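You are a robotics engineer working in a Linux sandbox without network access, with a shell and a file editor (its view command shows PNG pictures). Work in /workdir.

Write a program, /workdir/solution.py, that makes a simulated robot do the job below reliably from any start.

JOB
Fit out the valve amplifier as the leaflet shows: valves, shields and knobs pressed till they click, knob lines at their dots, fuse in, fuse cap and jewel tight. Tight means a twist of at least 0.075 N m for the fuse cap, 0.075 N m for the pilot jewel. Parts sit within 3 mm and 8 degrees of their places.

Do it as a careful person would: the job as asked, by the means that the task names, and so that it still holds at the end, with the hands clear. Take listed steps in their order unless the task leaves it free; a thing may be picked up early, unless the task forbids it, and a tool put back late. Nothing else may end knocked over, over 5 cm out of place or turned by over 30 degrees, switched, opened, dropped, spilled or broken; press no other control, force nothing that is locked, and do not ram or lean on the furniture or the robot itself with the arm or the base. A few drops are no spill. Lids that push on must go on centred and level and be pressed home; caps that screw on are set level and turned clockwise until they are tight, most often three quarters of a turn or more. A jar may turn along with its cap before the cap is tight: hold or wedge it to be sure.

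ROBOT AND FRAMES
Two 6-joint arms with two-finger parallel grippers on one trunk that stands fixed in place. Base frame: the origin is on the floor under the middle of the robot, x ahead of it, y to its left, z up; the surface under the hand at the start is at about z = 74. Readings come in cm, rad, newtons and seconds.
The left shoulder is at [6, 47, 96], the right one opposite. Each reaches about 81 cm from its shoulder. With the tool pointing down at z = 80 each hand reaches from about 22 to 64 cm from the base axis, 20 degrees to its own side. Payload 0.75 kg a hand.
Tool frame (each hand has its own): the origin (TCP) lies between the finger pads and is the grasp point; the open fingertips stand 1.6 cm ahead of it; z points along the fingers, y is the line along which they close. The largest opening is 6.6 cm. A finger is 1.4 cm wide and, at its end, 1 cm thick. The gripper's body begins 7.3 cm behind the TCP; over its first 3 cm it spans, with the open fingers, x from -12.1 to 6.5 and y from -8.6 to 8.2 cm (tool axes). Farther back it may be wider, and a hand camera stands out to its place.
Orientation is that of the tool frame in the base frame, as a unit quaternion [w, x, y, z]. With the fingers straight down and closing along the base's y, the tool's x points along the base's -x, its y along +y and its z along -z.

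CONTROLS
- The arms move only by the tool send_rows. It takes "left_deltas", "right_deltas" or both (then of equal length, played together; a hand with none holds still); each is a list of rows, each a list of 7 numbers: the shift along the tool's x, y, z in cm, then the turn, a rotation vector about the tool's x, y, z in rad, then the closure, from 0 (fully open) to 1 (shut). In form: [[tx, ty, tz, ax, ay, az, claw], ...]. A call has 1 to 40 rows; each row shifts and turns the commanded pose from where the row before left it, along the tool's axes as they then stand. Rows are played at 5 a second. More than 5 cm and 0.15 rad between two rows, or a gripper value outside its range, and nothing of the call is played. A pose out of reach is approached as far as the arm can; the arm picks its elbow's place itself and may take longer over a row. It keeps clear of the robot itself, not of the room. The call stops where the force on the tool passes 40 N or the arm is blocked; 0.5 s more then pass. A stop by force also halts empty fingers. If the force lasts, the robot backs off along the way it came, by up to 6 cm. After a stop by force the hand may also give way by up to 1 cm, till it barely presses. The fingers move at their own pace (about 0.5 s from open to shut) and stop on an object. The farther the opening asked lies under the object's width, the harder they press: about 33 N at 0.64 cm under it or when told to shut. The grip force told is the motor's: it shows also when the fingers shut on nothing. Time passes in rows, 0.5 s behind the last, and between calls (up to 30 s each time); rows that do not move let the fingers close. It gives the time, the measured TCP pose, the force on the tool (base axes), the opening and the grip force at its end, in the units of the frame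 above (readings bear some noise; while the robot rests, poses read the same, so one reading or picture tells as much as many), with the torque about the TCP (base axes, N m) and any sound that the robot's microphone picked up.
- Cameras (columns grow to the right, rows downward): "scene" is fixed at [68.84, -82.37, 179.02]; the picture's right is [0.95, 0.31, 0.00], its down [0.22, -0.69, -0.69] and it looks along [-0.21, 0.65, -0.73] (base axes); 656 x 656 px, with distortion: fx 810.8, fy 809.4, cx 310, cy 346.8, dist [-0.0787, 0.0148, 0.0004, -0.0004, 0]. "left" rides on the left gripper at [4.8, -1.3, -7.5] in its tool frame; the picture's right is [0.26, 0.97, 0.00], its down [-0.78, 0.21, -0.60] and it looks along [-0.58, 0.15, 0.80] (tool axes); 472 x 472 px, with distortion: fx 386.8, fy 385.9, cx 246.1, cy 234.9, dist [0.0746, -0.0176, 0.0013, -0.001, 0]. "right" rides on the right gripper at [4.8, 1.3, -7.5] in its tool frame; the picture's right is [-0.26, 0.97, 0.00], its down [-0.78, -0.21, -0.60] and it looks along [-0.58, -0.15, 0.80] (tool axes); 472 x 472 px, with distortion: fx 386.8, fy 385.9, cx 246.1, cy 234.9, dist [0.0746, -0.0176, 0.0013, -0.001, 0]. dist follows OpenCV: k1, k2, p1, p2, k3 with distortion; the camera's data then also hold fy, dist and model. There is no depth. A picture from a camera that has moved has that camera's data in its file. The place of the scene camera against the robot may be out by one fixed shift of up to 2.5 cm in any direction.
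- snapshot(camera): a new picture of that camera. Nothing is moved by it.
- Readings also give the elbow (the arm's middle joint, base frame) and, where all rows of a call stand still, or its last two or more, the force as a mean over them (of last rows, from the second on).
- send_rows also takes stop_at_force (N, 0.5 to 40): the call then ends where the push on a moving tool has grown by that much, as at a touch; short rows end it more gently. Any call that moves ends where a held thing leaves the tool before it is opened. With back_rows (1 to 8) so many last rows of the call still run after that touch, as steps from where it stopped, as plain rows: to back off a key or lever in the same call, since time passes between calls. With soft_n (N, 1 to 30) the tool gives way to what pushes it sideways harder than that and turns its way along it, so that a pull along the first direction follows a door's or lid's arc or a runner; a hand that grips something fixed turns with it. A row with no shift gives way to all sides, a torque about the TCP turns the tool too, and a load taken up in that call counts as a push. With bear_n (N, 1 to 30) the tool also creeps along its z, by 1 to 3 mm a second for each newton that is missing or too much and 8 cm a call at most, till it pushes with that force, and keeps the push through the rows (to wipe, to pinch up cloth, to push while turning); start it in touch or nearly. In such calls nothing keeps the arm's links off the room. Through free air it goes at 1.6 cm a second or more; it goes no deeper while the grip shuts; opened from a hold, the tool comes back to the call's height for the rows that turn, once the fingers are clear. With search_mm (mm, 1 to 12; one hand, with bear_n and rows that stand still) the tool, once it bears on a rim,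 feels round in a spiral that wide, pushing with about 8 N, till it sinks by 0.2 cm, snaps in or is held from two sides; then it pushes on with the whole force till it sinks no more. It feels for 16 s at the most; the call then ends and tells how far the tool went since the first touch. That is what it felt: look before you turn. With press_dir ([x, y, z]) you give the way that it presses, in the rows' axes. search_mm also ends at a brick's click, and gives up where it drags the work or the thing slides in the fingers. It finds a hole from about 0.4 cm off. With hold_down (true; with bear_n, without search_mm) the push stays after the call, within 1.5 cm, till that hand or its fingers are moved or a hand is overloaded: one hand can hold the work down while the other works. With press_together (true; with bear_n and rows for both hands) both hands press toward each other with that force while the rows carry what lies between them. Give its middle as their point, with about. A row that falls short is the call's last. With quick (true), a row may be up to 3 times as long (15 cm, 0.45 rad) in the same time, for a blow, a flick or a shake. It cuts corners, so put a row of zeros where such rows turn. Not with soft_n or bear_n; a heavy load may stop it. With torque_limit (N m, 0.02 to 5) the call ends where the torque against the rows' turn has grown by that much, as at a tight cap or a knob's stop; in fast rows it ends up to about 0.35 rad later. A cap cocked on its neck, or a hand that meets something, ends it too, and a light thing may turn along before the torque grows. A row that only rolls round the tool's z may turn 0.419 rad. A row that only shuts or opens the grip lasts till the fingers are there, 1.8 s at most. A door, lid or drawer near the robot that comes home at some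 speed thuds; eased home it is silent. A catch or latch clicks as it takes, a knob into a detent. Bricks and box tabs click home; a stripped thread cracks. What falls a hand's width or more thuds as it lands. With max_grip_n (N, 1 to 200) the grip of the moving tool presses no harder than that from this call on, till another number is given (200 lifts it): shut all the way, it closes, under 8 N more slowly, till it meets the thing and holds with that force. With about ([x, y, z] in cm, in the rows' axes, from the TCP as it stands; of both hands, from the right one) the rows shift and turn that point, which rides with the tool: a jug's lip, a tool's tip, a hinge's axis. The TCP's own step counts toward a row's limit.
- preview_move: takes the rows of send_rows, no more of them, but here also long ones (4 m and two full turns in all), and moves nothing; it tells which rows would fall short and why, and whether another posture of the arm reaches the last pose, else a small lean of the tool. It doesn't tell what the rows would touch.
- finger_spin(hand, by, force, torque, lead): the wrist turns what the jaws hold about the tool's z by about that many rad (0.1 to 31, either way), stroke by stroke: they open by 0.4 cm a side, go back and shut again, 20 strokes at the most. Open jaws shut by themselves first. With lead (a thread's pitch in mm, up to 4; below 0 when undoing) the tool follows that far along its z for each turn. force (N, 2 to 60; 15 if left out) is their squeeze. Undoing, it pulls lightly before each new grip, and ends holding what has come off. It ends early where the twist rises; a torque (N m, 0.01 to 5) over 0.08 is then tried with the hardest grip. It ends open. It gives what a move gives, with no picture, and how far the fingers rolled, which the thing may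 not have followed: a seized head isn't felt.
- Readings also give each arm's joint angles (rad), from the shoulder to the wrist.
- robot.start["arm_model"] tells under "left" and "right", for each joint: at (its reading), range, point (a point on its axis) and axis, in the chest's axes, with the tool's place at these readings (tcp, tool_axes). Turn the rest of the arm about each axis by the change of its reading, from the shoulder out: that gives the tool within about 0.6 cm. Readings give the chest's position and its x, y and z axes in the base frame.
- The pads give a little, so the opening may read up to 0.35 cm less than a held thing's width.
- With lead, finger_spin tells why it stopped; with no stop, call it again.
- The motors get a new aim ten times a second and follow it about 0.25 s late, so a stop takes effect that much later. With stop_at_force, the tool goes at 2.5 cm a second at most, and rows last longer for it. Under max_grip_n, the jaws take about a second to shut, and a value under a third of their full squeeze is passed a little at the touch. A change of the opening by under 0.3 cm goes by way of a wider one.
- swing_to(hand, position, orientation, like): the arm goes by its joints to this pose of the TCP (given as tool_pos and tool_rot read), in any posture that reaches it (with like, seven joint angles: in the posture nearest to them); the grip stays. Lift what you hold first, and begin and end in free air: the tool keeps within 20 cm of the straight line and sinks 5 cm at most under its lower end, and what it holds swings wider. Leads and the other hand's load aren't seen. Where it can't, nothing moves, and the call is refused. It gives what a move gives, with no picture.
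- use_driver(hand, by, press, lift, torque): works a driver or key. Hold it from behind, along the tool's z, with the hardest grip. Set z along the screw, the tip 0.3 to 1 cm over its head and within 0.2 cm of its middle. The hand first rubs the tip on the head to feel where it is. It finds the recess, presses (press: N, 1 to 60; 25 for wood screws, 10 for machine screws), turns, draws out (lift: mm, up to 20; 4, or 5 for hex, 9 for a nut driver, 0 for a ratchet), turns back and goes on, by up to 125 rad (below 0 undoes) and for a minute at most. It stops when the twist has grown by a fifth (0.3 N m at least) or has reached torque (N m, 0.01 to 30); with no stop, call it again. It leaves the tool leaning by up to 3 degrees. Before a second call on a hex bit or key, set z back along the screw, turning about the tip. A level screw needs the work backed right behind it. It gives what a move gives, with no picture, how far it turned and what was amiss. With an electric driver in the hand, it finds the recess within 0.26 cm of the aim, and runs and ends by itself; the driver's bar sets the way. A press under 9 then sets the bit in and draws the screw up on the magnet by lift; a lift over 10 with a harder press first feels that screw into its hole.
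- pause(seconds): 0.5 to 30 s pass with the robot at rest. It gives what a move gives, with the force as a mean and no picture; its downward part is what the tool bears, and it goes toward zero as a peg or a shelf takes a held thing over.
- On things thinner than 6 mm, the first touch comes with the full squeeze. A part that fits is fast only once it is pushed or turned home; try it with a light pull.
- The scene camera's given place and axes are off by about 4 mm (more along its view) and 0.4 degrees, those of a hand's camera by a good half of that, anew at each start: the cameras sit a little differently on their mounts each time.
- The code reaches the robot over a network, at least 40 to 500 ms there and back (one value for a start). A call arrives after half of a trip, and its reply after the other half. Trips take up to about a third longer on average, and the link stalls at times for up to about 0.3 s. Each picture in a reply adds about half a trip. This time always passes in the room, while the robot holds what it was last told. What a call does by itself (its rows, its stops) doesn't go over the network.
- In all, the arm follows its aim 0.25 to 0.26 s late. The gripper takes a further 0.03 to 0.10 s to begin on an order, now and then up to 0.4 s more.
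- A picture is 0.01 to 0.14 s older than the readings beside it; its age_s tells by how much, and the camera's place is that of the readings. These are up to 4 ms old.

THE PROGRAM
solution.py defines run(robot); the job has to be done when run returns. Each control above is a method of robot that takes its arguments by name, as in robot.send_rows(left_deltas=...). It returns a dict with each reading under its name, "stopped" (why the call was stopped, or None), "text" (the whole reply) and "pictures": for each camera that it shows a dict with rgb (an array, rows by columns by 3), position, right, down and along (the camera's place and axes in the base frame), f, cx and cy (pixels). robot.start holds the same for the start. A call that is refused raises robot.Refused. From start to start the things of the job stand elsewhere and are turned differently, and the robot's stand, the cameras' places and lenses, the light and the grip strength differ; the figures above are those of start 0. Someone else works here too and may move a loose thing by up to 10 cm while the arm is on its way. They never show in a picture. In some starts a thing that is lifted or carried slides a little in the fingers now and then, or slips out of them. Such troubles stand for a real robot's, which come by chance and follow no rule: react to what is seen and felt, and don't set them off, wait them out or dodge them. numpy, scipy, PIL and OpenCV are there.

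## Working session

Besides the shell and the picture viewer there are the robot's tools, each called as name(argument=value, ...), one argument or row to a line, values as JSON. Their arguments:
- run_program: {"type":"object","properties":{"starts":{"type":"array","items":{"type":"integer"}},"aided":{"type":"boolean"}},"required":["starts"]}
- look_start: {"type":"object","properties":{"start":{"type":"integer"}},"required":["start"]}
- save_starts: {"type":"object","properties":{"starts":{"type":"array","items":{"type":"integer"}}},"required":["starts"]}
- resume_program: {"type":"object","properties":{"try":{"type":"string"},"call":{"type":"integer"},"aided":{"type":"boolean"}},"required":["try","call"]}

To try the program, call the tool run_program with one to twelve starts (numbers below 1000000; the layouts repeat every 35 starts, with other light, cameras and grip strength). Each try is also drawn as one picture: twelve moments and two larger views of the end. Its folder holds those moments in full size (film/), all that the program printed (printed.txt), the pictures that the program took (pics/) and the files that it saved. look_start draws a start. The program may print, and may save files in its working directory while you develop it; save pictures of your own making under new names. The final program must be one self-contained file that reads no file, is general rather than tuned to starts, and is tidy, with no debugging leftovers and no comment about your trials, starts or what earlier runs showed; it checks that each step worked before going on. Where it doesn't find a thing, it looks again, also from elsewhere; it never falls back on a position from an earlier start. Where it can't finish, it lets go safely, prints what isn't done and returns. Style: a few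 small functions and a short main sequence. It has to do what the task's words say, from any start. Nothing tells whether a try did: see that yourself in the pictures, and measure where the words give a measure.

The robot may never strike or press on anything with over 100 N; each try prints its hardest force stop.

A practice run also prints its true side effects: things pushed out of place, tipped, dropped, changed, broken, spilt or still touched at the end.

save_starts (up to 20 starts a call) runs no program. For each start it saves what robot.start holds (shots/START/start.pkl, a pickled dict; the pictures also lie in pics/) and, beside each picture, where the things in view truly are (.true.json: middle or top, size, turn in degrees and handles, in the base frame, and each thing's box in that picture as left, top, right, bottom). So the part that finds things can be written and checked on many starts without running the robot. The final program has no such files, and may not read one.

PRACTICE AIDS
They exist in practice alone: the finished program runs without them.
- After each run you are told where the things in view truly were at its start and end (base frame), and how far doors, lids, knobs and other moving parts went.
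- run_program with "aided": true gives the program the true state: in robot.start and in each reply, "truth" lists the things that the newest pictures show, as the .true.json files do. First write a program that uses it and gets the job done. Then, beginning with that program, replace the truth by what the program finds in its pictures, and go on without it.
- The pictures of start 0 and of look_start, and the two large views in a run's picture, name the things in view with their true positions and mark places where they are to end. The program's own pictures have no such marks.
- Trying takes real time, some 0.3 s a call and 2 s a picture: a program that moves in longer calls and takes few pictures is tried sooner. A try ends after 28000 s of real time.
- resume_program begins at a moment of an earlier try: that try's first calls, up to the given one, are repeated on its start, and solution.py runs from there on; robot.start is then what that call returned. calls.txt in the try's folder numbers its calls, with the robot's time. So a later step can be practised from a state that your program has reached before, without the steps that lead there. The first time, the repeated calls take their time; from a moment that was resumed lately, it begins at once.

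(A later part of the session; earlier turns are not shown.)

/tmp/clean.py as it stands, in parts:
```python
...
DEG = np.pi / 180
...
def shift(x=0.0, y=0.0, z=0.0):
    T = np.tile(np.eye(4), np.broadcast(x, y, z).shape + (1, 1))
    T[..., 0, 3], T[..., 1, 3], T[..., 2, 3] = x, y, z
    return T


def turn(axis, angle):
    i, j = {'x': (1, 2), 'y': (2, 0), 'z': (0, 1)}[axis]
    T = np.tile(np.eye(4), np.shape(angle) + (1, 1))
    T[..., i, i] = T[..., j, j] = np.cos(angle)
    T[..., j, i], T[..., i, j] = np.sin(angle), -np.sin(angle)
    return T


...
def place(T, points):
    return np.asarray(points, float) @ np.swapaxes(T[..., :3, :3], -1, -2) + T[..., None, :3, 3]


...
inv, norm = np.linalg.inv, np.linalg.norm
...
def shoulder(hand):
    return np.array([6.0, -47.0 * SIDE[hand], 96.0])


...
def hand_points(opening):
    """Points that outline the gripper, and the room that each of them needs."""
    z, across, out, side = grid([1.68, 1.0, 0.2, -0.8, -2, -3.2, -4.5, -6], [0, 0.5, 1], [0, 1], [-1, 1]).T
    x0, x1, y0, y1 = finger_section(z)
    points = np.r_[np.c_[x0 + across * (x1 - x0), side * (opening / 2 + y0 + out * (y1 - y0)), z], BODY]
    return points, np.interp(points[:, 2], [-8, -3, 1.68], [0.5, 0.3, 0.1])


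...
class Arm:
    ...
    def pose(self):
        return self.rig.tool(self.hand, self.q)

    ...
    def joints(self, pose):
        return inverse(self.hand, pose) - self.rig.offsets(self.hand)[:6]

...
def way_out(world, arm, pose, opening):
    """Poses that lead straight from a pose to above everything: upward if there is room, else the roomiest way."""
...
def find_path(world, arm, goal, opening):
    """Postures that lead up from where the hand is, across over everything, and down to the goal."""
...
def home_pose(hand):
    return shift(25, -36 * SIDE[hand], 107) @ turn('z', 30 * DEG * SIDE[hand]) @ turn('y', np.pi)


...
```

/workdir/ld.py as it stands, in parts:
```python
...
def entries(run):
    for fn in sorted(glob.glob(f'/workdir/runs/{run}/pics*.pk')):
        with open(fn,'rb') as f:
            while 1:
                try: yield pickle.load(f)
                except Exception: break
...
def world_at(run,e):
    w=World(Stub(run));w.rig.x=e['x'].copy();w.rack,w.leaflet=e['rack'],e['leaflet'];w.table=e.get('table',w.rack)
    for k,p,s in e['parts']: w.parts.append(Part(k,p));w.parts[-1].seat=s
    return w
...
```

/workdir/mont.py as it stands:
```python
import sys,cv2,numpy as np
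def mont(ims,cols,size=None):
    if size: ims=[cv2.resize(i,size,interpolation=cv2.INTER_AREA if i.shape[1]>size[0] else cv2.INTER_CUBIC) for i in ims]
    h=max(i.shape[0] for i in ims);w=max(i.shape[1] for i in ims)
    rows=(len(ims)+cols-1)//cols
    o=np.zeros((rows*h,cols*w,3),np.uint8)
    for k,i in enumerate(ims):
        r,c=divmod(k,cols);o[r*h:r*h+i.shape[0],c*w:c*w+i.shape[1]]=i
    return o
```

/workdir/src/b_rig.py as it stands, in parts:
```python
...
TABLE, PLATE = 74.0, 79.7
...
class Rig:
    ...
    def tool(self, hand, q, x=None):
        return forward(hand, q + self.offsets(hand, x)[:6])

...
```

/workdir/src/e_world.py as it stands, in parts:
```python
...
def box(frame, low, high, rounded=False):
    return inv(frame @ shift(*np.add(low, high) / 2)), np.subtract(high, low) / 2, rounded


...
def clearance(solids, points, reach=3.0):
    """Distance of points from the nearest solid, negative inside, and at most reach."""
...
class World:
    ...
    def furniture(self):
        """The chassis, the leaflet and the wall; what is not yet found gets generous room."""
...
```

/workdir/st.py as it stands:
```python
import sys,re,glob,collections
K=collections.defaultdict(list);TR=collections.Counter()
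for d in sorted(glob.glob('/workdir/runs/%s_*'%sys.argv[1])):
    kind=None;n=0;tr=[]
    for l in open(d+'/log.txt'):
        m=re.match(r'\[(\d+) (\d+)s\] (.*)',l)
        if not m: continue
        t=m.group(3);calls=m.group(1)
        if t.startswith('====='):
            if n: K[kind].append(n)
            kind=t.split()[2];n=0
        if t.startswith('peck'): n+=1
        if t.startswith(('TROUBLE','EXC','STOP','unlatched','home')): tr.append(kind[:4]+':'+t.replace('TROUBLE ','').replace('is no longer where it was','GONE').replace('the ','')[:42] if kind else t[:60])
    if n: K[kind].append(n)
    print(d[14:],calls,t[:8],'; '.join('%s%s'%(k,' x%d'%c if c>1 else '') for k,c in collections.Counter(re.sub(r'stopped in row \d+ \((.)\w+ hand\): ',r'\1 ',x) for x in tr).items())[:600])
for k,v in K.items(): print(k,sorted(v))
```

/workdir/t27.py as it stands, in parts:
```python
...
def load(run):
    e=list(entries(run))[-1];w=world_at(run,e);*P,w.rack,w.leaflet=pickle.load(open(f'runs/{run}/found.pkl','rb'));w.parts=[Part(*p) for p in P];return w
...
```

```bash
cd /workdir; python st.py 053; echo; cut -c1-200 runs/053_start90/log.txt | head -50; echo; grep -v '  f ' runs/053_start77/log.txt | cut -c1-200 | head -150
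```

```text
053_start103 1365 END 0 powe:hand did not get to its place; jewe:fingers missed jewel; jewe:jewel is not where it was thought to be; knob:hand did not get to its place
053_start71 1412 END 0 jewe:jewel does not come tight x2
053_start75 1340 END 0 
053_start77 733 END 17 rect:fingers missed rectifier; rect:STOP l held t; rect:arm was stopped on its way; rect:no way was found to take rectifier to its  x3; rect:rectifier is not where it was thought to b x9; rect:EXC Traceback (most recent call last):   F
053_start81 1443 END 0 
053_start84 1400 END 0 knob:home knob snap
053_start86 1268 END 0 
053_start88 1331 END 0 
053_start90 33 END 17 TROUBLE no free way x14; EXC Traceback (most recent call last):   File "solution.py",
053_start94 1347 END 0 
053_start98 1461 END 0 knob:knob is not where it was thought to be; knob:hand did not get to its place
053_start99 1789 END 0 
rectifier [1, 1, 1, 1, 1, 1, 1, 1, 1, 1]
power [1, 1, 1, 1, 1, 1, 1, 1, 1, 1, 1, 1, 1, 1, 1, 1, 1, 2, 2, 19]
preamp [1, 1, 1, 1, 1, 1, 1, 1, 1, 1, 1, 1, 1, 1, 1, 1, 1, 1, 1, 1, 1, 1, 1, 1, 1, 1, 1, 1, 1, 1]
shield [1, 1, 1, 1, 1, 1, 1, 1, 1, 1, 1, 1, 1, 1, 2, 2, 2, 2, 2, 2, 2, 2, 2, 3, 3, 3, 4, 4, 6, 6]
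fuse [1, 1, 1, 1, 1, 1, 1, 2, 2, 3]
cap [1, 1, 2, 3, 3, 3, 4, 4, 5, 5]
jewel [1, 1, 1, 1, 1, 1, 2, 2, 2, 3]
knob [1, 1, 1, 1, 1, 1, 1, 1, 1, 1, 1, 1, 1, 1, 1, 1, 1, 1, 1, 1, 1, 1, 1, 1, 1, 1, 1, 1, 1, 1, 1, 1, 1, 1, 1, 1, 1, 1, 1, 1, 2, 2, 2, 2, 2, 2, 2, 2, 2, 6]

[5 1s] pic 0 right [ 41. -15. 109.] [0.7 0.5 1.  0.  1.5 0.6] 0 []
[7 2s] pic 1 right [ 42. -18. 104.] [ 0.6  0.5  1.2 -0.1  1.5  0.7] 18 [ 0.1 -0.   0.2  0.1  0.3 -0.2]
[9 2s] pic 2 right [ 54. -41. 100.] [ 0.2  0.5  1.2  0.   1.3 -1.3] 13 [-0.   0.  -0.1  0.  -0.1  0. ]
[11 4s] pic 3 right [ 61. -22.  99.] [ 0.5  0.7  1.  -0.2  1.3 -2.9] 10 [-0.  -0.   0.1 -0.   0.2 -0.4]
[14 4s] pic 4 right [ 67. -40.  97.] [0.  0.7 1.1 0.6 1.1 2.6] 16 [-0.  -0.3 -0.3  0.2  0.2  0.5]
[16 4s] pic 5 right [ 39. -33.  99.] [ 0.1  0.1  2.3  1.5  0.8 -0.2] 18 [ 0.3  0.  -0.1 -0.5 -0.2 -0.1]
[21 5s] pic 6 left [ 46.  -8. 100.] [ 1.1  0.9  0.9 -0.9  0.5 -1.7] 16 [-0.  -0.  -0.  -0.1 -0.   0. ]
[23 5s] pic 7 left [ 35. -13.  95.] [1.  1.  0.7 0.1 0.6 1.2] 16 [ 0.1  0.1 -0.2 -0.1  0.   0. ]
[25 5s] pic 8 left [ 54.  -7. 100.] [ 0.9  1.1  0.5  0.2  0.6 -2.8] 13 [-0.1  0.2 -0.2 -0.4 -0.1 -0.2]
[28 6s] pic 9 left [ 39. -16. 100.] [ 1.1  1.   0.8 -0.4  0.3  2.8] 16 [ 0.5 -0.  -0.1  0.3  0.4  0. ]
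[30 6s] pic 10 left [ 38.  -5. 102.] [ 1.   0.6  1.1 -0.4  0.9  2.6] 0 []
[30 6s] TROUBLE no free way
[30 6s] TROUBLE no free way
[30 6s] TROUBLE no free way
[30 6s] TROUBLE no free way
[30 6s] TROUBLE no free way
[30 6s] TROUBLE no free way
[30 6s] TROUBLE no free way
[30 6s] TROUBLE no free way
[30 6s] TROUBLE no free way
[30 6s] TROUBLE no free way
[30 6s] TROUBLE no free way
[30 6s] TROUBLE no free way
[30 6s] TROUBLE no free way
[30 6s] TROUBLE no free way
[30 6s] EXC Traceback (most recent call last):   File "solution.py", line 1993, in run     fit_out(world, mishaps)   File "solution.py", line 1977, in fit_out     raise Trouble(f'the {seat.kind} could
[33 7s] END 17

[5 1s] pic 0 right [ 41. -15. 109.] [0.6 0.4 1.2 0.1 1.3 0.8] 0 []
[7 1s] pic 1 right [ 39. -20. 104.] [0.6 0.3 1.4 0.  1.3 0.5] 15 [ 0.2 -0.  -0.1 -0.1  0.3  0. ]
[9 2s] pic 2 right [ 59. -37. 101.] [ 0.3  0.7  1.   0.1  1.4 -1.7] 16 [ 0.1  0.   0.2 -0.   0.  -0. ]
[11 2s] pic 3 right [ 54. -11.  97.] [ 0.7  0.8  0.9 -0.2  1.3  2.5] 14 [ 0.1  0.2  0.1 -0.3 -0.1 -0.1]
[14 2s] pic 4 right [ 64. -21.  99.] [ 0.5  1.   0.6 -0.4  1.5 -2.7] 14 [ 0.1  0.1 -0.  -0.1  0.3 -0.1]
[18 3s] pic 5 right [35. -9. 95.] [ 1.1  1.   0.8 -0.8  1.9 -0. ] 16 [-0.3 -0.3  0.1 -0.1  0.1 -0.4]
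[21 3s] pic 6 left [ 46.  -8. 104.] [0.9 0.8 0.9 0.5 0.5 2.2] 17 [ 0.  -0.1  0.  -0.1 -0.1 -0.1]
[24 3s] pic 7 left [53. -3. 97.] [ 0.9  0.9  0.8  0.1  0.6 -2.4] 11 [-0.1  0.1 -0.1 -0.  -0.1  0.1]
[26 3s] pic 8 left [ 39. -11.  97.] [0.9 0.9 0.8 0.4 0.6 1.4] 17 [-0.  -0.2  0.6  0.1  0.6  0.3]
[30 4s] pic 9 left [46. -5. 98.] [ 1.1  0.9  0.9 -0.8  0.6 -1.5] 14 [-0.3 -0.   0.3  0.1 -1.2  0.1]
[32 4s] pic 10 left [ 35.   7. 102.] [ 1.1  0.8  0.8 -0.6  1.7 -0.6] 0 []
[34 4s] pic 11 left [ 30.   5. 104.] [ 1.2  0.7  0.9 -0.4  1.7 -0.7] 0 []
[36 4s] pic 12 left [41. 17. 98.] [ 0.8  0.5  1.4 -0.3  1.  -0.3] 0 []
[38 4s] pic 13 left [ 28.   5. 102.] [ 1.1  0.6  1.1 -0.1  1.4 -0.3] 4 [-0.3 -0.1  0.1  0.3 -0.5 -0.1]
[40 5s] pic 14 left [ 42.  22. 100.] [ 0.6  0.6  1.2 -0.3  1.6  0.2] 0 []
[42 5s] pic 15 left [ 23.  11. 100.] [ 1.1  0.5  1.3 -0.2  1.8  0.3] 0 []
[44 5s] pic 16 left [ 36.  42. 100.] [ 0.1  0.1  1.9  0.1  1.1 -0.5] 0 []
[48 5s] pic 17 left [ 66.  21. 102.] [ 0.5  0.8  0.9 -0.4  0.9 -2.3] 0 []
[50 5s] pic 18 left [ 50.  18. 100.] [ 0.7  0.7  1.  -0.1  1.7 -2.2] 0 []
[52 5s] pic 19 left [ 61.   9. 100.] [ 0.7  0.9  0.8 -0.9  1.  -2.3] 0 []
[54 5s] pic 20 left [ 59.  30. 100.] [ 0.4  0.7  0.9  0.   1.6 -2.3] 0 []
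[57 5s] pic 21 right [ 62. -18.  96.] [ 0.5  0.8  0.9  0.2  0.9 -2.1] 0 []
[60 5s] pic 22 left [ 62.  24. 100.] [ 0.4  0.8  0.8 -0.2  1.5  2.7] 0 []
[63 6s] pic 23 right [ 19. -17.  96.] [ 1.1  0.1  2.   0.1  0.8 -0.1] 0 []
[63 38s] leads [-0.22 -0.23  0.19]
[63 38s] found {} [('pow', 0.33), ('rec', 0.3), ('pre', 0.28), ('jew', 0.27)]
[63 38s] CHECKPOINT s
[63 38s] ===== 0 rectifier
[63 44s] aside power True
[66 44s] pic 24 left [52. 11. 97.] [0.5 0.8 0.8 0.2 1.3 1.3] 0 []
[68 44s] pic 25 left [62. 17. 96.] [0.4 0.8 1.  0.4 1.1 2.5] 0 []
[68 44s] locate 0.37 0.1 None
[72 45s] pic 26 left [50. 11. 92.] [ 0.6  0.9  0.8 -0.2  1.3  1. ] 0 []
[72 45s] sight 0.28 lead 0.00 [-1. -1.  1.] None
[78 45s] grip 2.76 skew 0 [-0. -0. -2.] [-1.  1.  0.]
[80 45s] pic 27 left [51. 11. 90.] [ 0.6  0.9  0.9 -0.2  1.2  1. ] 0 []
[80 45s] down [-12.   1.  -2.] lean 0
[83 45s] pic 28 left [ 35.  18. 100.] [ 0.7  0.3  1.6  0.1  1.  -0. ] 0 []
[83 46s] hold 0.32/0.32 [-0.  2. -1.] None L0
[86 46s] pic 29 left [35. 18. 89.] [ 0.7  0.4  1.8  0.1  0.7 -0.1] 0 []
[86 48s] hold 0.31/0.31 [ 0.  0. -0.] None L0
[96 51s] route 19.9 l128/2.2L>r-52/7.6
[100 51s] pic 30 left [64. 18. 96.] [ 0.6  0.9  0.9 -0.5  0.8 -2.1] 0 []
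[102 51s] pic 31 left [64. 18. 96.] [ 0.6  0.9  0.9 -0.5  0.8 -2.1] 0 []
[102 52s] locate 0.33 0.2 None
[102 52s] kind 0.18
[106 52s] pic 32 left [57. 14. 83.] [ 0.5  1.   1.1 -0.2  0.5  0.8] 0 []
[106 53s] sight 0.28 lead 0.00 [ 1. -0.  0.] None
[113 53s] grip 3.55 skew 38 [1. 0. 1.] [-2.  0. -0.]
[115 53s] TROUBLE the fingers missed the rectifier
[121 53s] pic 33 right [ 44. -28. 101.] [ 0.4  0.4  1.4  0.1  1.3 -0.2] 12 [-0.  -0.1  0.1  0.1  0.   0. ]
[121 53s] chassis [-0.1  0.   0.1]
[121 56s] route 22.5 l128/2.2L>r-52/7.6
[124 56s] pic 34 left [64. 18. 96.] [ 0.6  0.9  0.9 -0.5  0.8 -2.1] 0 []
[126 56s] pic 35 left [64. 18. 96.] [ 0.6  0.9  0.9 -0.5  0.8 -2.1] 0 []
[126 58s] locate 0.34 2.3 None
[126 58s] kind 0.17
[126 60s] route 24.4 l135/2.2L>r-52/7.6
[128 60s] pic 36 left [66. 18. 96.] [ 0.6  1.   0.8 -0.5  0.9 -2.2] 0 []
[130 60s] pic 37 left [66. 17. 96.] [ 0.6  1.   0.8 -0.5  0.9 -2.2] 0 []
[130 62s] locate 0.37 0.1 None
[130 62s] kind 0.17
[134 62s] pic 38 left [58. 16. 82.] [0.5 0.9 1.1 0.1 0.2 0.3] 0 []
[134 62s] sight 0.28 lead 0.00 [ 1. -1. -0.] None
[141 62s] grip 3.08 skew 38 [-3. -0. -0.] [-1. -0. -0.]
[143 62s] pic 39 left [61. 14. 80.] [0.5 1.1 0.8 0.  0.4 0.4] 0 []
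[143 62s] down [-23.  -2.  -0.] lean 0
[144 62s] STOP stopped in row 17 (left hand): the held thing left the tool; the commanded pose is now the measured one
[144 62s] HEARD thud
[145 62s] TROUBLE the arm was stopped on its way
[152 63s] pic 40 right [ 44. -29. 101.] [ 0.4  0.4  1.4  0.1  1.3 -0.2] 12 [-0.  -0.2  0.2  0.1  0.   0. ]
[152 63s] chassis [-0.1 -0.1  0. ]
[155 63s] pic 41 left [50. 25. 96.] [ 0.4  0.7  1.   0.1  1.3 -0.2] 0 []
[157 63s] pic 42 left [51.  9. 96.] [0.6 0.8 0.9 0.  1.2 1.4] 0 []
[159 63s] pic 43 left [66. 18. 97.] [0.4 0.8 1.  0.3 0.8 2.9] 0 []
[161 63s] pic 44 left [64. 16. 98.] [0.4 0.8 0.9 0.1 0.9 2.2] 0 []
[161 66s] leads [0.   0.   0.17]
[161 66s] searched {} [('jewel', np.float64(0.27), None), ('rectifier', np.float64(0.35), None)]
[164 68s] pic 45 right [56.  1. 98.] [0.7 1.  0.8 0.7 0.4 1.5] 0 []
[167 68s] pic 46 right [63. -6. 98.] [ 0.7  1.1  0.6 -0.3  0.6 -2.1] 0 []
[167 69s] locate 0.34 0.2 None
[167 70s] kind 0.15
[167 70s] TROUBLE no way was found to take the rectifier to its seat
[171 70s] pic 47 right [ 61. -33. 101.] [ 0.3  0.7  0.9  0.1  1.5 -2.2] 13 [ 0.  -0.2  0.2  0.4  0.1  0.1]
[171 70s] chassis [ 0.1  0.2 -0. ]
[173 71s] pic 48 right [63. -6. 98.] [ 0.7  1.1  0.6 -0.3  0.6 -2.1] 0 []
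[176 71s] pic 49 right [56.  1. 98.] [0.7 1.  0.8 0.7 0.4 1.5] 0 []
[176 73s] locate 0.35 0.0 None
[176 73s] kind 0.15
[176 73s] TROUBLE no way was found to take the rectifier to its seat
[180 74s] pic 50 right [ 49. -12. 101.] [ 0.6  0.7  1.  -0.1  1.4  1.6] 17 [-0.  -0.   0.  -0.1 -0.1 -0.1]
[180 74s] chassis [-0.1 -0.1  0. ]
[182 76s] pic 51 right [56.  1. 99.] [0.7 1.  0.8 0.7 0.4 1.5] 0 []
[184 76s] pic 52 right [63. -6. 98.] [ 0.7  1.1  0.6 -0.3  0.6 -2.1] 0 []
[184 77s] locate 0.37 0.0 None
[184 77s] kind 0.16
[184 77s] TROUBLE no way was found to take the rectifier to its seat
[188 77s] pic 53 right [ 61. -33. 101.] [ 0.3  0.7  0.9  0.1  1.5 -2.2] 13 [-0.   0.  -0.   0.1  0.  -0. ]
[188 77s] chassis [ 0.1  0.1 -0. ]
[188 78s] TROUBLE the rectifier is not where it was thought to be
[192 78s] pic 54 right [ 61. -33. 101.] [ 0.3  0.7  0.9  0.1  1.5 -2.2] 13 [ 0.  -0.   0.   0.1  0.1  0.1]
[192 78s] chassis [ 0.  -0.1  0. ]
[195 78s] pic 55 left [62. 10. 98.] [0.5 0.9 0.9 0.3 0.8 2. ] 0 []
[197 78s] pic 56 left [65. 17. 98.] [0.4 0.8 1.1 0.4 0.6 2.6] 0 []
[202 78s] pic 57 left [65. 21. 98.] [ 0.5  0.8  1.  -0.5  0.8 -2.2] 0 []
[204 82s] pic 58 left [45. 33. 96.] [ 0.5  0.3  1.8 -0.2  1.  -2.1] 0 []
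[206 82s] pic 59 left [42. 14. 96.] [ 0.9  0.5  1.5 -0.1  0.9 -1.4] 0 []
[209 82s] pic 60 right [ 47. -26. 100.] [ 0.4  0.6  1.2  0.1  1.3 -0.2] 12 [-0.   0.  -0.1 -0.  -0.1 -0.1]
[212 82s] pic 61 left [44. 33. 97.] [ 0.4  0.4  1.6 -0.1  1.2  0. ] 0 []
[214 82s] pic 62 left [40. 20. 96.] [ 0.6  0.5  1.5  0.1  1.1 -0. ] 0 []
[216 82s] pic 63 left [30. 33. 97.] [ 0.6  0.1  2.1 -0.3  1.1  0.1] 0 []
[219 83s] pic 64 right [ 33. -14.  96.] [ 0.9  0.5  1.5 -0.1  1.2  0. ] 0 []
[221 83s] pic 65 right [ 63. -37. 100.] [ 0.2  0.7  1.   0.1  1.2 -2. ] 15 [ 0.  -0.3  0.4  0.6 -0.  -0.3]
[224 83s] pic 66 left [29. 17. 96.] [0.8 0.4 1.7 0.1 1.3 0.4] 0 []
[226 83s] pic 67 left [24. -0. 96.] [1.1 0.6 1.3 0.  1.2 1. ] 0 []
[229 83s] pic 68 right [ 43. -12.  97.] [ 0.7  0.7  1.1 -0.2  1.5  1.4] 12 [-0.1 -0.3  0.1  0.4 -0.1 -0.3]
[232 83s] pic 69 left [41. 18. 97.] [0.5 0.6 1.3 0.2 1.8 1.2] 0 []
[234 84s] pic 70 left [39.  4. 97.] [0.8 0.8 1.  0.3 1.7 1.8] 0 []
[238 84s] pic 71 left [60. 28. 97.] [ 0.5  0.8  1.  -0.5  1.3 -1.8] 0 []
[241 84s] pic 72 right [50. -9. 98.] [0.5 0.8 1.  0.6 1.4 1.8] 4 [-0.5 -0.3  0.3  0.3 -0.5 -0. ]
[245 84s] pic 73 right [61. -7. 97.] [0.6 1.  0.7 0.  0.9 2.8] 0 []
[247 84s] pic 74 right [ 60. -21. 102.] [0.4 0.7 1.  0.  1.4 2.4] 10 [ 0.4  0.2 -0.2 -0.1  0.3  0.2]
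[247 105s] leads [-0.22 -0.19 -0.11]
[247 105s] searched {} [('power', np.float64(0.32), None), ('rectifier', np.float64(0.25), None)]
[247 109s] route 7.9 r60/7.6
[247 110s] route 7.9 r60/7.6
[249 110s] pic 75 right [ 55. -14.  98.] [0.5 0.8 0.8 0.  1.3 1.2] 7 [ 0.2  0.1 -0.1 -0.3  0.2  0. ]
[251 111s] pic 76 right [ 68. -28.  98.] [0.2 0.9 0.8 0.7 1.2 2.5] 15 [-0.1  0.1  0.2 -0.1  0.1  0.3]
[251 112s] locate 0.20 0.2 None
[253 112s] pic 77 right [ 52. -26.  95.] [ 0.3  0.7  1.2  0.3  1.1 -0.1] 7 [-0.2  0.1 -0.1 -0.3 -0.5 -0.1]
[255 112s] pic 78 right [ 63. -32.  95.] [ 0.3  0.8  1.   0.3  1.1 -2.1] 4 [-0.1 -0.3  0.4  0.3 -0.1 -0.2]
[255 115s] locate 0.18 0.1 None
[255 115s] TROUBLE the rectifier is not where it was thought to be
[259 115s] pic 79 right [ 61. -33. 101.] [ 0.3  0.7  0.9  0.1  1.5 -2.2] 13 [-0.   0.  -0.1  0.1  0.2  0.1]
[259 115s] chassis [-0.2 -0.   0. ]
[261 116s] pic 80 right [ 63. -34. 101.] [ 0.3  0.7  0.9  0.1  1.3 -2. ] 14 [-0.  -0.2  0.1  0.1  0.  -0.2]
[263 116s] pic 81 right [ 48. -17. 101.] [ 0.6  0.8  0.8 -0.1  1.6  0.7] 14 [ 0.1 -0.1 -0.   0.2  0.1 -0.1]
[265 116s] pic 82 right [39. -6. 95.] [ 0.9  0.9  0.8 -0.5  1.7  0.8] 14 [ 0.3  0.1 -0.   0.2  0.5 -0.3]
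[268 121s] pic 83 left [33. 29. 96.] [0.5 0.2 1.9 0.  1.2 0.1] 0 []
[270 121s] pic 84 left [32.  9. 96.] [0.9 0.5 1.4 0.1 1.2 0.3] 3 [-0.3 -0.2 -0.1  0.5 -0.1 -0. ]
[272 121s] pic 85 left [58. 13. 97.] [0.4 0.8 0.9 0.3 0.9 1.2] 0 []
[274 121s] pic 86 left [27. 12. 96.] [0.9 0.3 1.8 0.2 1.  1.2] 0 []
[277 121s] pic 87 right [ 36. -16.  96.] [ 0.8  0.5  1.4  0.1  1.2 -0.4] 0 []
[280 122s] pic 88 left [56. 35. 97.] [ 0.4  0.6  1.4 -0.4  1.2 -1.7] 0 []
[284 122s] pic 89 left [68. 17. 97.] [ 0.5  1.   0.5 -0.2  1.1 -2.8] 0 []
[288 122s] pic 90 left [39. 44. 96.] [ 0.2  0.1  2.1  0.1  1.1 -2. ] 0 []
[290 122s] pic 91 left [58.  2. 97.] [ 0.8  1.   0.6 -0.2  1.  -2.9] 0 []
[293 122s] pic 92 right [38. -1. 96.] [0.9 0.7 1.2 0.2 1.3 2. ] 4 [-0.2 -0.7  0.4  0.8 -0.4 -0.2]
[296 122s] pic 93 left [43. 37. 97.] [ 0.4  0.3  1.7 -0.4  1.1 -0.4] 0 []
[299 123s] pic 94 right [ 45. -33.  97.] [0.3 0.3 1.7 0.  0.9 0.2] 7 [-0.5  0.1  0.2 -0.3 -0.6 -0.2]
```

```bash
cd /workdir && export OMP_NUM_THREADS=1 && sed -n 1,60p mock.py; cat t98.py; cat ld.py
```

```text
"""Kinematic stand-in for the robot: catches crashes before a real run."""
import pickle,sys,os,numpy as np
os.makedirs('/tmp/mock',exist_ok=True);src=open('/workdir/solution.py').read();os.chdir('/tmp/mock');os.system('rm -f pics*.pk *.ck')
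G={};exec(compile(src,'solution.py','exec'),G);globals().update({k:v for k,v in G.items() if k[0]!='_'})
import glob,json
class Mock:
    class Refused(Exception): pass
    def __init__(s,n):
        s.start=pickle.load(open(f'/workdir/shots/{n}/start.pkl','rb'));s.T={h:read_pose(s.start,h) for h in SIDE};s.o={h:6.6 for h in SIDE}
        s.start['truth']=sum([json.load(open(f))['things'] for f in glob.glob(f'/workdir/shots/{n}/pics/*.true.json')],[])
        s.m={h:inv(s.T[h])@camera_pose(s.start['pictures'][h]) for h in SIDE};s.n=0
    def reply(s):
        r=dict(s.start,stopped=None,text='')
        for h in SIDE: r[h+'_tool_pos']=s.T[h][:3,3];r[h+'_tool_rot']=np.roll(Rotation.from_matrix(s.T[h][:3,:3]).as_quat(),1);r[h+'_opening']=s.o[h];r[h+'_wrist_torque']=[0,0,.3*(s.o[h]<2.3)]
        return r
    def send_rows(s,**k):
        w=G['W'].world;out={};T0=dict(s.T)
        for h in SIDE:
            for r in k.get(h+'_deltas',[]):
                assert norm(r[:3])<=5 and norm(r[3:6])<=.15,r
                s.T[h]=s.T[h]@step(r[:6]);s.o[h]=6.6*(1-r[6]);a=w.arms[h]
                if r[6]==1:
                    p=a.part or min((p for p in w.parts if p.pose is not None),key=lambda p:norm(p.middle-s.T[h][:3,3]));s.o[h]=p.shape.thickness-.1
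        f=sys._getframe()
        while f and f.f_code.co_name!='lower': f=f.f_back
        if f and 'miss' in f.f_locals and f.f_locals['miss'][2]<.5 and f.f_locals['firm']>3 and not f.f_locals['arm'].clicked: out['heard']='snap'
        if f and 'miss' in f.f_locals and f.f_locals['miss'][2]<0.1: s.T=T0
        if k.get('torque_limit'):
            s.n+=1
            if s.n%8>4: out['stopped']='the torque'
        return dict(s.reply(),**out)
    def swing_to(s,hand,position,orientation,like):
        s.T[hand]=read_pose({hand+'_tool_pos':position,hand+'_tool_rot':orientation},hand);return s.reply()
    def snapshot(s,camera):
        C=s.T[camera]@s.m[camera];return dict(truth=s.start['truth'],pictures={camera:dict(s.start['pictures'][camera],position=C[:3,3],right=C[:3,0],down=C[:3,1],along=C[:3,2])})
if __name__=='__main__':
    run=glob.glob(f'/workdir/runs/02[23]_start{sys.argv[1]}')[0];m=Mock(int(sys.argv[1]));ch=[t for t in m.start['truth'] if 'chassis' in t['name']][0]
    *P,rack,leaf=pickle.load(open(run+'/found.pkl','rb'))
    G['find_board']=lambda *a:(1,np.r_[ch['centre'][:2],ch['yaw']*DEG]);G['Rig'].learn=lambda s,v,*a:setattr(v,'labels',9) or 9
    def ff(w,v): w.rack,w.leaflet,w.table=rack,leaf,rack
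    def fp(w,*a):
        if not w.parts: w.parts=[G['Part'](*p) for p in P]
        for p in w.parts: p.score=1
    G['find_furniture'],G['find_parts']=ff,fp;G['fit']=lambda s,pose,*a,**k:(pose,.6);G['paint']=lambda *a:0;G['knob_line']=lambda *a:(np.random.choice([0,0,0,0,0,1.5]),1)
    tc=G['thread_caught'];G['thread_caught']=lambda *a:tc(*a) or True
    A=G['Arm'];A.lag=lambda *a:np.zeros(6);A.DOUBT=A.DOUBT*1e-3;sc=G['scan'];G['scan']=lambda *a:sc(*a)*0-.01*norm(a[2],axis=1)
    G['run'](m);print(open('log.txt').read())
from ld import *
run=sys.argv[1];ids=[int(a) for a in sys.argv[2:]];ims=[]
for i,e in enumerate(entries(run)):
    if i in ids:
        v=mkview(e);P=[]
        if e['held']: P=[(SHAPES[e['held'][0]],v.pose@inv(v.eye)@e['held'][1])]
        v.rgb=np.uint8(255*(v.rgb/255.)**0.7)
        ims.append(label(draw(v,P),i))
save(mont(ims,3))
import glob,pickle,sys,time,os
for f in sorted(glob.glob('/workdir/src/[a-y]_*.py')): exec(compile(open(f).read(),f,'exec'))
np.set_printoptions(linewidth=200,suppress=True,precision=2)
from mont import mont
Arm.take_charge=lambda s:setattr(s,'aim',s.q)
def LOG(*a): print(*a,end=" ")
def save(im,n='z'): cv2.imwrite(f'/workdir/v/{n}.png',np.clip(im,0,255).astype(np.uint8)[...,::-1] if im.ndim==3 else np.clip(im,0,255).astype(np.uint8))
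KIND={'rectifier valve':'rectifier','power valve':'power','preamp valve':'preamp','valve shield':'shield','glass fuse':'fuse','fuse cap':'cap','pilot jewel':'jewel','pointer knob':'knob'}
def entries(run):
    for fn in sorted(glob.glob(f'/workdir/runs/{run}/pics*.pk')):
        with open(fn,'rb') as f:
            while 1:
                try: yield pickle.load(f)
                except Exception: break
def mkview(e):
    v=View({**e['pic'],'rgb':cv2.imdecode(e['pic']['rgb'],1)},e['pose']);v.e=e;v.hand,v.q,v.eye,v.opening,v.labels=e['h'],e['q'],e['eye'],e['opening'],e['labels'];return v
class Stub:
    def __init__(s,run): s.start=pickle.load(open(f'/workdir/runs/{run}/start.pkl','rb'))
def world_at(run,e):
    w=World(Stub(run));w.rig.x=e['x'].copy();w.rack,w.leaflet=e['rack'],e['leaflet'];w.table=e.get('table',w.rack)
    for k,p,s in e['parts']: w.parts.append(Part(k,p));w.parts[-1].seat=s
    return w
def draw(v,shapes,k=1,solids=None):
    im=cv2.resize(v.rgb,None,fx=k,fy=k,interpolation=cv2.INTER_CUBIC)
    for s,p,*c in shapes:
        P=s.edges(p,v.pose[:3,3])[0];ok=v.shows(P) if solids is None else in_sight(v,P,solids)
        for u,o in zip((v.pixels(P)+.5)*k-.5,ok):
            if abs(u).max()<3000: cv2.circle(im,(int(u[0]*16),int(u[1]*16)),12,(c[0] if c else (0,255,0)) if o else (0,90,255),-1,cv2.LINE_AA,4)
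    return im
def crop(v,c,half,out=280,shapes=(),img=None):
    uv=v.pixels(np.array([c]))[0];r=half*v.lens[0,0]/norm(v.pose[:3,3]-c);k=out/2/r
    im=cv2.warpAffine(np.float32(v.rgb if img is None else img),np.array([[k,0,out/2-k*uv[0]],[0,k,out/2-k*uv[1]]]),(out,out),flags=cv2.INTER_CUBIC)
    im=np.clip(im*(240/max(30,np.percentile(im,99.5))),0,255).astype(np.uint8)
    if im.ndim==2: im=np.dstack([im]*3)
    for s,p,*col in shapes:
        P=s.edges(p,v.pose[:3,3])[0]
        for u,o in zip((v.pixels(P)-uv)*k+out/2,v.shows(P)):
            if abs(u).max()<3000: cv2.circle(im,(int(u[0]*16),int(u[1]*16)),14,(col[0] if col else (0,255,0)) if o else (0,90,255),-1,cv2.LINE_AA,4)
    return im
def label(im,t): im=np.ascontiguousarray(im);cv2.putText(im,str(t),(4,16),0,.5,(255,255,0),1,cv2.LINE_AA);return im
```

View /workdir/runs/053_start77/film.png

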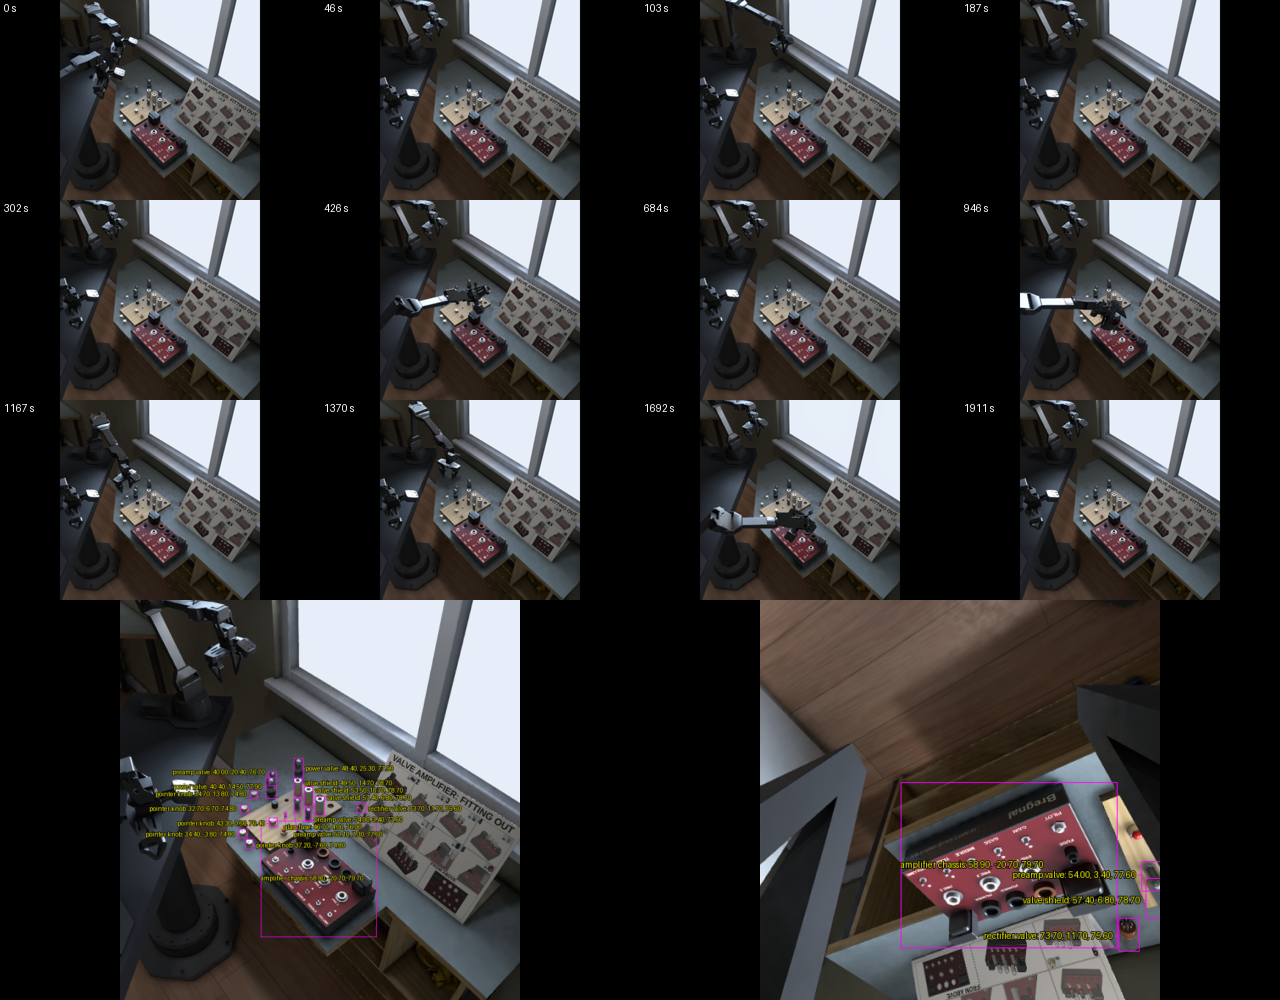

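```bash
cd /workdir && export OMP_NUM_THREADS=1 && cat > t106.py <<'E'
from ld import *
run='053_start90';E=list(entries(run));e=E[-1];w=world_at(run,e);w.table=None
L,R=w.arms['left'],w.arms['right'];L.q=e['q'];L.opening=6.6;R.q=R.joints(home_pose('right'));R.opening=6.6
print('left pose',L.pose[:3,3],L.pose[:3,2],w.rig.x[24:])
names=['trunk','chassis','t1','t2','leaflet','rail','wall']
for T in (L.pose,):
    P=place(T,hand_points(6.6)[0]);print([(n,clearance([s],P).min().round(2)) for n,s in zip(names,w.furniture())])
for nm,g in (('home',home_pose('left')),):
    try: find_path(w,L,g,6.6);print('ok')
    except Trouble as t: print(t)
    ends=way_out(w,L,L.pose,6.6),way_out(w,L,g,6.6);print([len(x) for x in ends],[x[-1][:3,3] for x in ends])
    a,b=L.joints(ends[0][-1]),L.joints(ends[1][-1]);home=L.joints(home_pose('left'));print(a,b)
    for q in np.linspace(a,b,12):
        P=place(w.rig.tool('left',q),hand_points(6.6)[0]);print(q,[(n,float(clearance([s],P).min().round(2))) for n,s in zip(names,w.furniture()) if clearance([s],P).min()<1],P[:,2].min().round(1),clearance([box(R.pose, [-13, -10, -26], [8, 10, 3])],P).min())
E
python t106.py; tail -5 runs/053_start90/calls.txt | cut -c1-200; grep -B3 -A3 'no free way' runs/051_start58/log.txt | cut -c1-160
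```

```text
left pose [42.17 -2.01 93.93] [ 0.49 -0.22 -0.85] [ 59.96 -25.9   -0.77]
[('trunk', np.float32(3.0)), ('chassis', np.float32(3.0)), ('t1', np.float32(3.0)), ('t2', np.float32(3.0)), ('leaflet', np.float32(3.0)), ('rail', np.float32(3.0)), ('wall', np.float32(3.0))]
no free way
[1, 1] [array([42.17, -2.01, 93.93]), array([ 25.,  36., 107.])]
[ 1.05  0.64  1.12 -0.41  0.93  2.59] [ 0.54 -0.46  1.97 -0.01  1.61  0.02]
[ 1.05  0.64  1.12 -0.41  0.93  2.59] [] 90.7 3.0
[ 1.    0.54  1.2  -0.37  0.99  2.36] [] 93.1 3.0
[ 0.96  0.44  1.28 -0.33  1.05  2.12] [] 95.2 3.0
[ 0.91  0.34  1.36 -0.3   1.11  1.89] [] 97.3 3.0
[ 0.86  0.24  1.43 -0.26  1.18  1.66] [] 99.2 3.0
[ 0.82  0.14  1.51 -0.23  1.24  1.42] [] 100.9 3.0
[ 0.77  0.04  1.59 -0.19  1.3   1.19] [('wall', 0.6600000262260437)] 102.4 3.0
[ 0.72 -0.06  1.66 -0.15  1.36  0.95] [('wall', -0.03999999910593033)] 103.6 3.0
[ 0.68 -0.16  1.74 -0.12  1.42  0.72] [('wall', -0.03999999910593033)] 104.5 3.0
[ 0.63 -0.26  1.82 -0.08  1.49  0.49] [('wall', 0.6700000166893005)] 104.9 3.0
[ 0.58 -0.36  1.89 -0.05  1.55  0.25] [] 105.2 3.0
[ 0.54 -0.46  1.97 -0.01  1.61  0.02] [] 105.3 3.0
29 88.3 s send_rows
30 88.4 s snapshot
31 90.3 s send_rows
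32 91.3 s send_rows
33 93.0 s send_rows
[128 61s] sight 0.35 lead 0.00 [ 2.  0. -1.] None
[132 61s] grip 2.77 skew 0 [-0. -0. -0.] [ 0. -0.  0.]
[134 61s] pic 37 right [29. 11. 83.] [ 1.2  1.1  0.8  0.2  0.5 -0.3] 0 []
[134 61s] TROUBLE no free way
[136 62s] down [ 7. -2.  0.] lean 0
[141 62s] pic 38 right [36.  3. 93.] [ 1.1  0.7  1.2 -0.7  0.6  0.9] 0 []
[141 63s] hold 0.39/0.39 [-0. -1. -1.] None L0
```

```bash
cd /workdir && export OMP_NUM_THREADS=1 && python t98.py 053_start77 30 32 34 36 38 39
```

```text
(no output)
```

View /workdir/v/z.png

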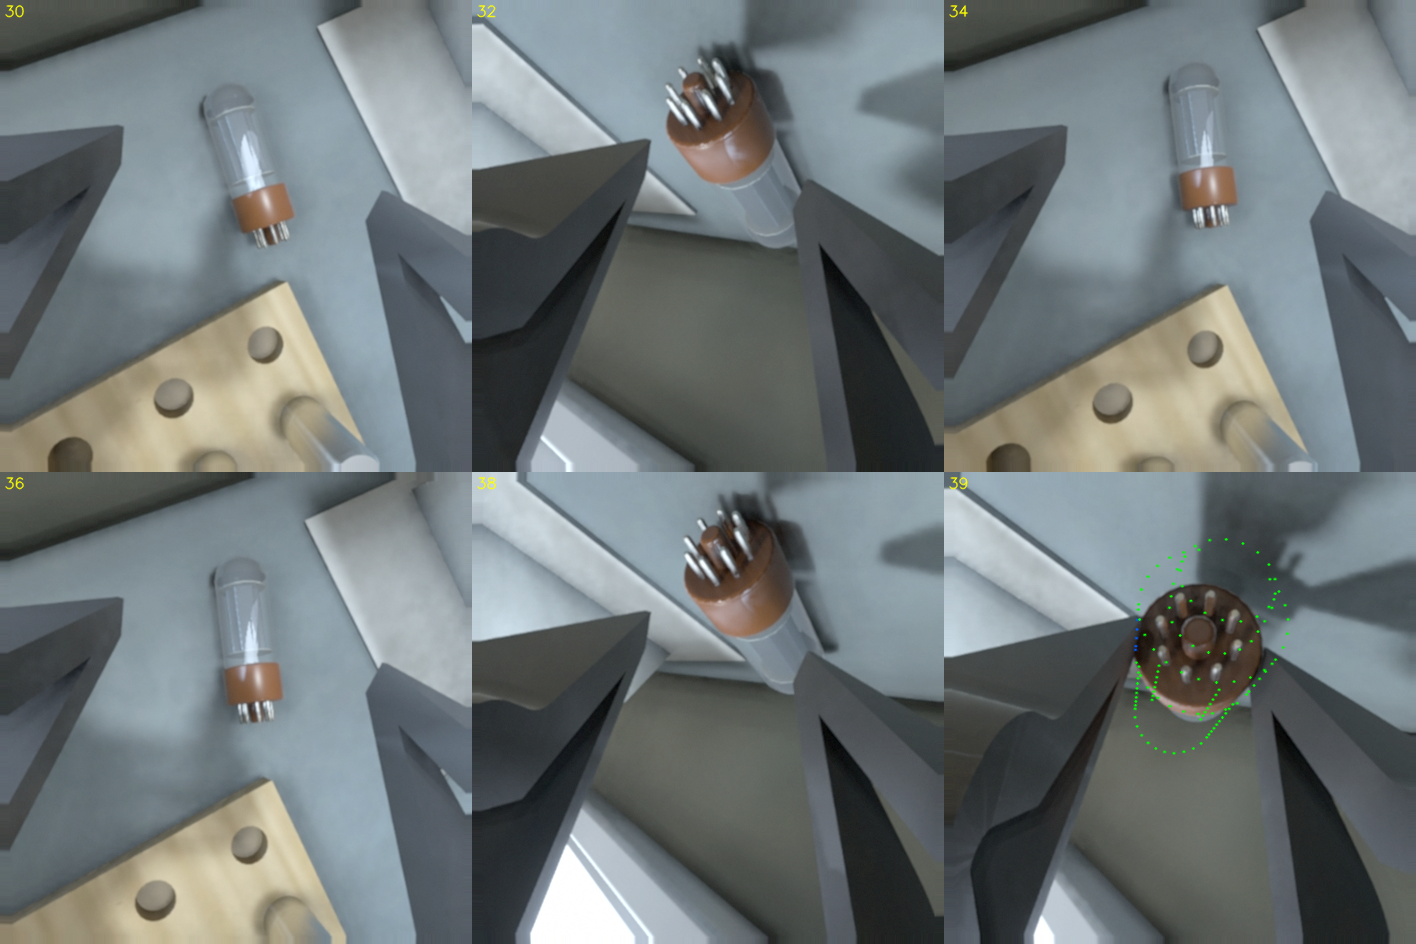

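```bash
cd /workdir && export OMP_NUM_THREADS=1 && cat > t107.py <<'E'
from ld import *
import pickle
L=pickle.load(open('layouts.pkl','rb'));print(type(L), (list(L.items())[0] if isinstance(L,dict) else L[0]).__repr__()[:600])
import glob
for run in sorted(glob.glob('runs/05[013]_*')):
    try: d=pickle.load(open(run+'/s.ck','rb'))
    except Exception: continue
    ch=shift(*d['x'][24:26],PLATE)@turn('z',d['x'][26]);g=ch@shift(-26,-3,-4.1);t=d['table']
    D=inv(g)@t;print(run[5:],d['x'][24:26].round(0),round(d['x'][26]/DEG),'table',t[:2,3].round(1),round(np.arctan2(t[1,0],t[0,0])/DEG),'in guess',D[:2,3].round(1),'wall dist from left shoulder',(32.5-place(inv(t),[shoulder('left')])[0,1]).round(1),(32.5-place(inv(g),[shoulder('left')])[0,1]).round(1))
E
python t107.py
```

```text
<class 'dict'> (0, ([('fuse', array([[ 0.71,  0.71,  0.  , 40.46],
       [-0.71,  0.71,  0.  , 11.2 ],
       [ 0.  ,  0.  ,  1.  , 74.42],
       [ 0.  ,  0.  ,  0.  ,  1.  ]])), ('cap', array([[ 1.  ,  0.  ,  0.  , 36.48],
       [ 0.  ,  1.  ,  0.  , 15.17],
       [ 0.  ,  0.  ,  1.  , 75.53],
       [ 0.  ,  0.  ,  0.  ,  1.  ]])), ('shield', array([[ 1.  ,  0.  ,  0.  , 47.28],
       [ 0.  ,  1.  ,  0.  , 17.99],
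       [ 0.  ,  0.  ,  1.  , 75.7 ],
       [ 0.  ,  0.  ,  0.  ,  1.  ]])), ('preamp', array([[ 0.71,  0.71,  0.  , 39.89],
       [-0.71,  0.71,  0.  , 18.57],
       [ 0.  ,  0.  ,  1.  ,
050_start35 [ 57. -11.] -50 table [42.2 13. ] -44 in guess [-1.6  7.2] wall dist from left shoulder 33.6 31.1
050_start37 [ 59. -26.] -46 table [44.1 -5.2] -45 in guess [0.5 7.1] wall dist from left shoulder 22.8 16.4
050_start38 [56. -4.] -46 table [41.7 19.6] -45 in guess [-1.5  8.8] wall dist from left shoulder 38.4 30.6
050_start41 [ 64. -16.] -48 table [48.4  5.4] -46 in guess [-0.1  5.8] wall dist from left shoulder 33.7 29.8
050_start43 [ 60. -22.] -44 table [44.5  2.8] -42 in guess [-1.9 10.1] wall dist from left shoulder 25.8 17.4
050_start44 [64. -8.] -46 table [48.3 12.7] -45 in guess [0.1 6.5] wall dist from left shoulder 37.9 32.2
050_start45 [ 55. -11.] -53 table [41.  12.7] -44 in guess [-1.3  5.9] wall dist from left shoulder 32.4 33.9
050_start47 [ 62. -17.] -43 table [47.9  5.1] -46 in guess [0.7 9. ] wall dist from left shoulder 33.1 21.7
050_start48 [ 56. -19.] -46 table [41.8  5.4] -45 in guess [-0.9 10. ] wall dist from left shoulder 28.7 19.1
050_start50 [ 55. -11.] -39 table [41.4 13.1] -45 in guess [ 0.  13.5] wall dist from left shoulder 33.2 14.8
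050_start52 [ 58. -13.] -45 table [44.7  9.3] -45 in guess [0.6 9.3] wall dist from left shoulder 33.4 24.0
050_start53 [ 61. -18.] -50 table [47.8  6.5] -45 in guess [-1.2  8.7] wall dist from left shoulder 33.1 29.4
051_start39 [ 63. -19.] -51 table [48.   5.3] -45 in guess [-1.8  6.7] wall dist from left shoulder 32.4 32.1
051_start54 [ 54. -19.] -49 table [41.7  5.8] -45 in guess [-0.6  9.7] wall dist from left shoulder 28.5 22.8
051_start56 [ 62. -11.] -54 table [44.3  9.3] -44 in guess [-0.5  0.2] wall dist from left shoulder 32.3 41.6
051_start57 [ 59. -13.] -44 table [44.7  9.5] -45 in guess [-0.4  9.3] wall dist from left shoulder 33.0 23.3
051_start58 [ 57. -10.] -40 table [41.3 12.3] -45 in guess [-0.3  9.5] wall dist from left shoulder 33.0 19.1
051_start60 [ 63. -15.] -45 table [47.2  5.3] -45 in guess [0.1 6.5] wall dist from left shoulder 32.1 25.5
051_start61 [ 66. -15.] -57 table [48.4  5.4] -45 in guess [-1.1 -0.9] wall dist from left shoulder 33.3 46.5
051_start62 [ 58. -22.] -44 table [45.   1.6] -46 in guess [ 0.1 11.2] wall dist from left shoulder 28.8 15.9
051_start65 [ 58. -16.] -46 table [41.7  5.9] -45 in guess [-1.4  6.4] wall dist from left shoulder 28.2 23.0
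051_start66 [ 64. -11.] -45 table [45.   8.9] -45 in guess [-1.5  3.8] wall dist from left shoulder 33.1 28.9
051_start67 [ 55. -12.] -45 table [41.4 12.9] -45 in guess [-1.2 11.7] wall dist from left shoulder 33.0 21.3
051_start69 [58. -8.] -46 table [40.9 13.5] -44 in guess [-1.7  5.8] wall dist from left shoulder 32.6 28.8
053_start103 [ 56. -18.] -44 table [41.1  5.8] -45 in guess [-1.4 10.5] wall dist from left shoulder 27.9 16.3
053_start71 [ 56. -24.] -48 table [41.5 -1.2] -45 in guess [-0.5  6.8] wall dist from left shoulder 23.9 20.1
053_start75 [ 61. -14.] -47 table [44.3  9. ] -44 in guess [-1.9  6.4] wall dist from left shoulder 32.2 28.4
053_start77 [ 59. -21.] -44 table [48.3  5.4] -45 in guess [ 0.  14.1] wall dist from left shoulder 33.3 18.3
053_start81 [64. -9.] -43 table [47.8 12.6] -45 in guess [-0.4  7.4] wall dist from left shoulder 37.6 28.2
053_start84 [ 58. -24.] -48 table [41.5 -2. ] -45 in guess [-1.4  5. ] wall dist from left shoulder 23.4 21.2
053_start86 [ 59. -14.] -49 table [45.1  9. ] -45 in guess [-0.6  7.9] wall dist from left shoulder 33.4 29.6
053_start88 [ 61. -18.] -50 table [47.4  6.1] -45 in guess [-1.1  8.2] wall dist from left shoulder 32.6 29.2
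053_start94 [ 67. -13.] -39 table [48.4  5.9] -44 in guess [-0.8  5.5] wall dist from left shoulder 32.3 22.2
053_start98 [ 63. -17.] -50 table [47.7  5.4] -45 in guess [-0.5  5.7] wall dist from left shoulder 32.4 31.7
053_start99 [ 61. -13.] -43 table [47.4 12.6] -45 in guess [-1.2 12. ] wall dist from left shoulder 37.1 23.9
```

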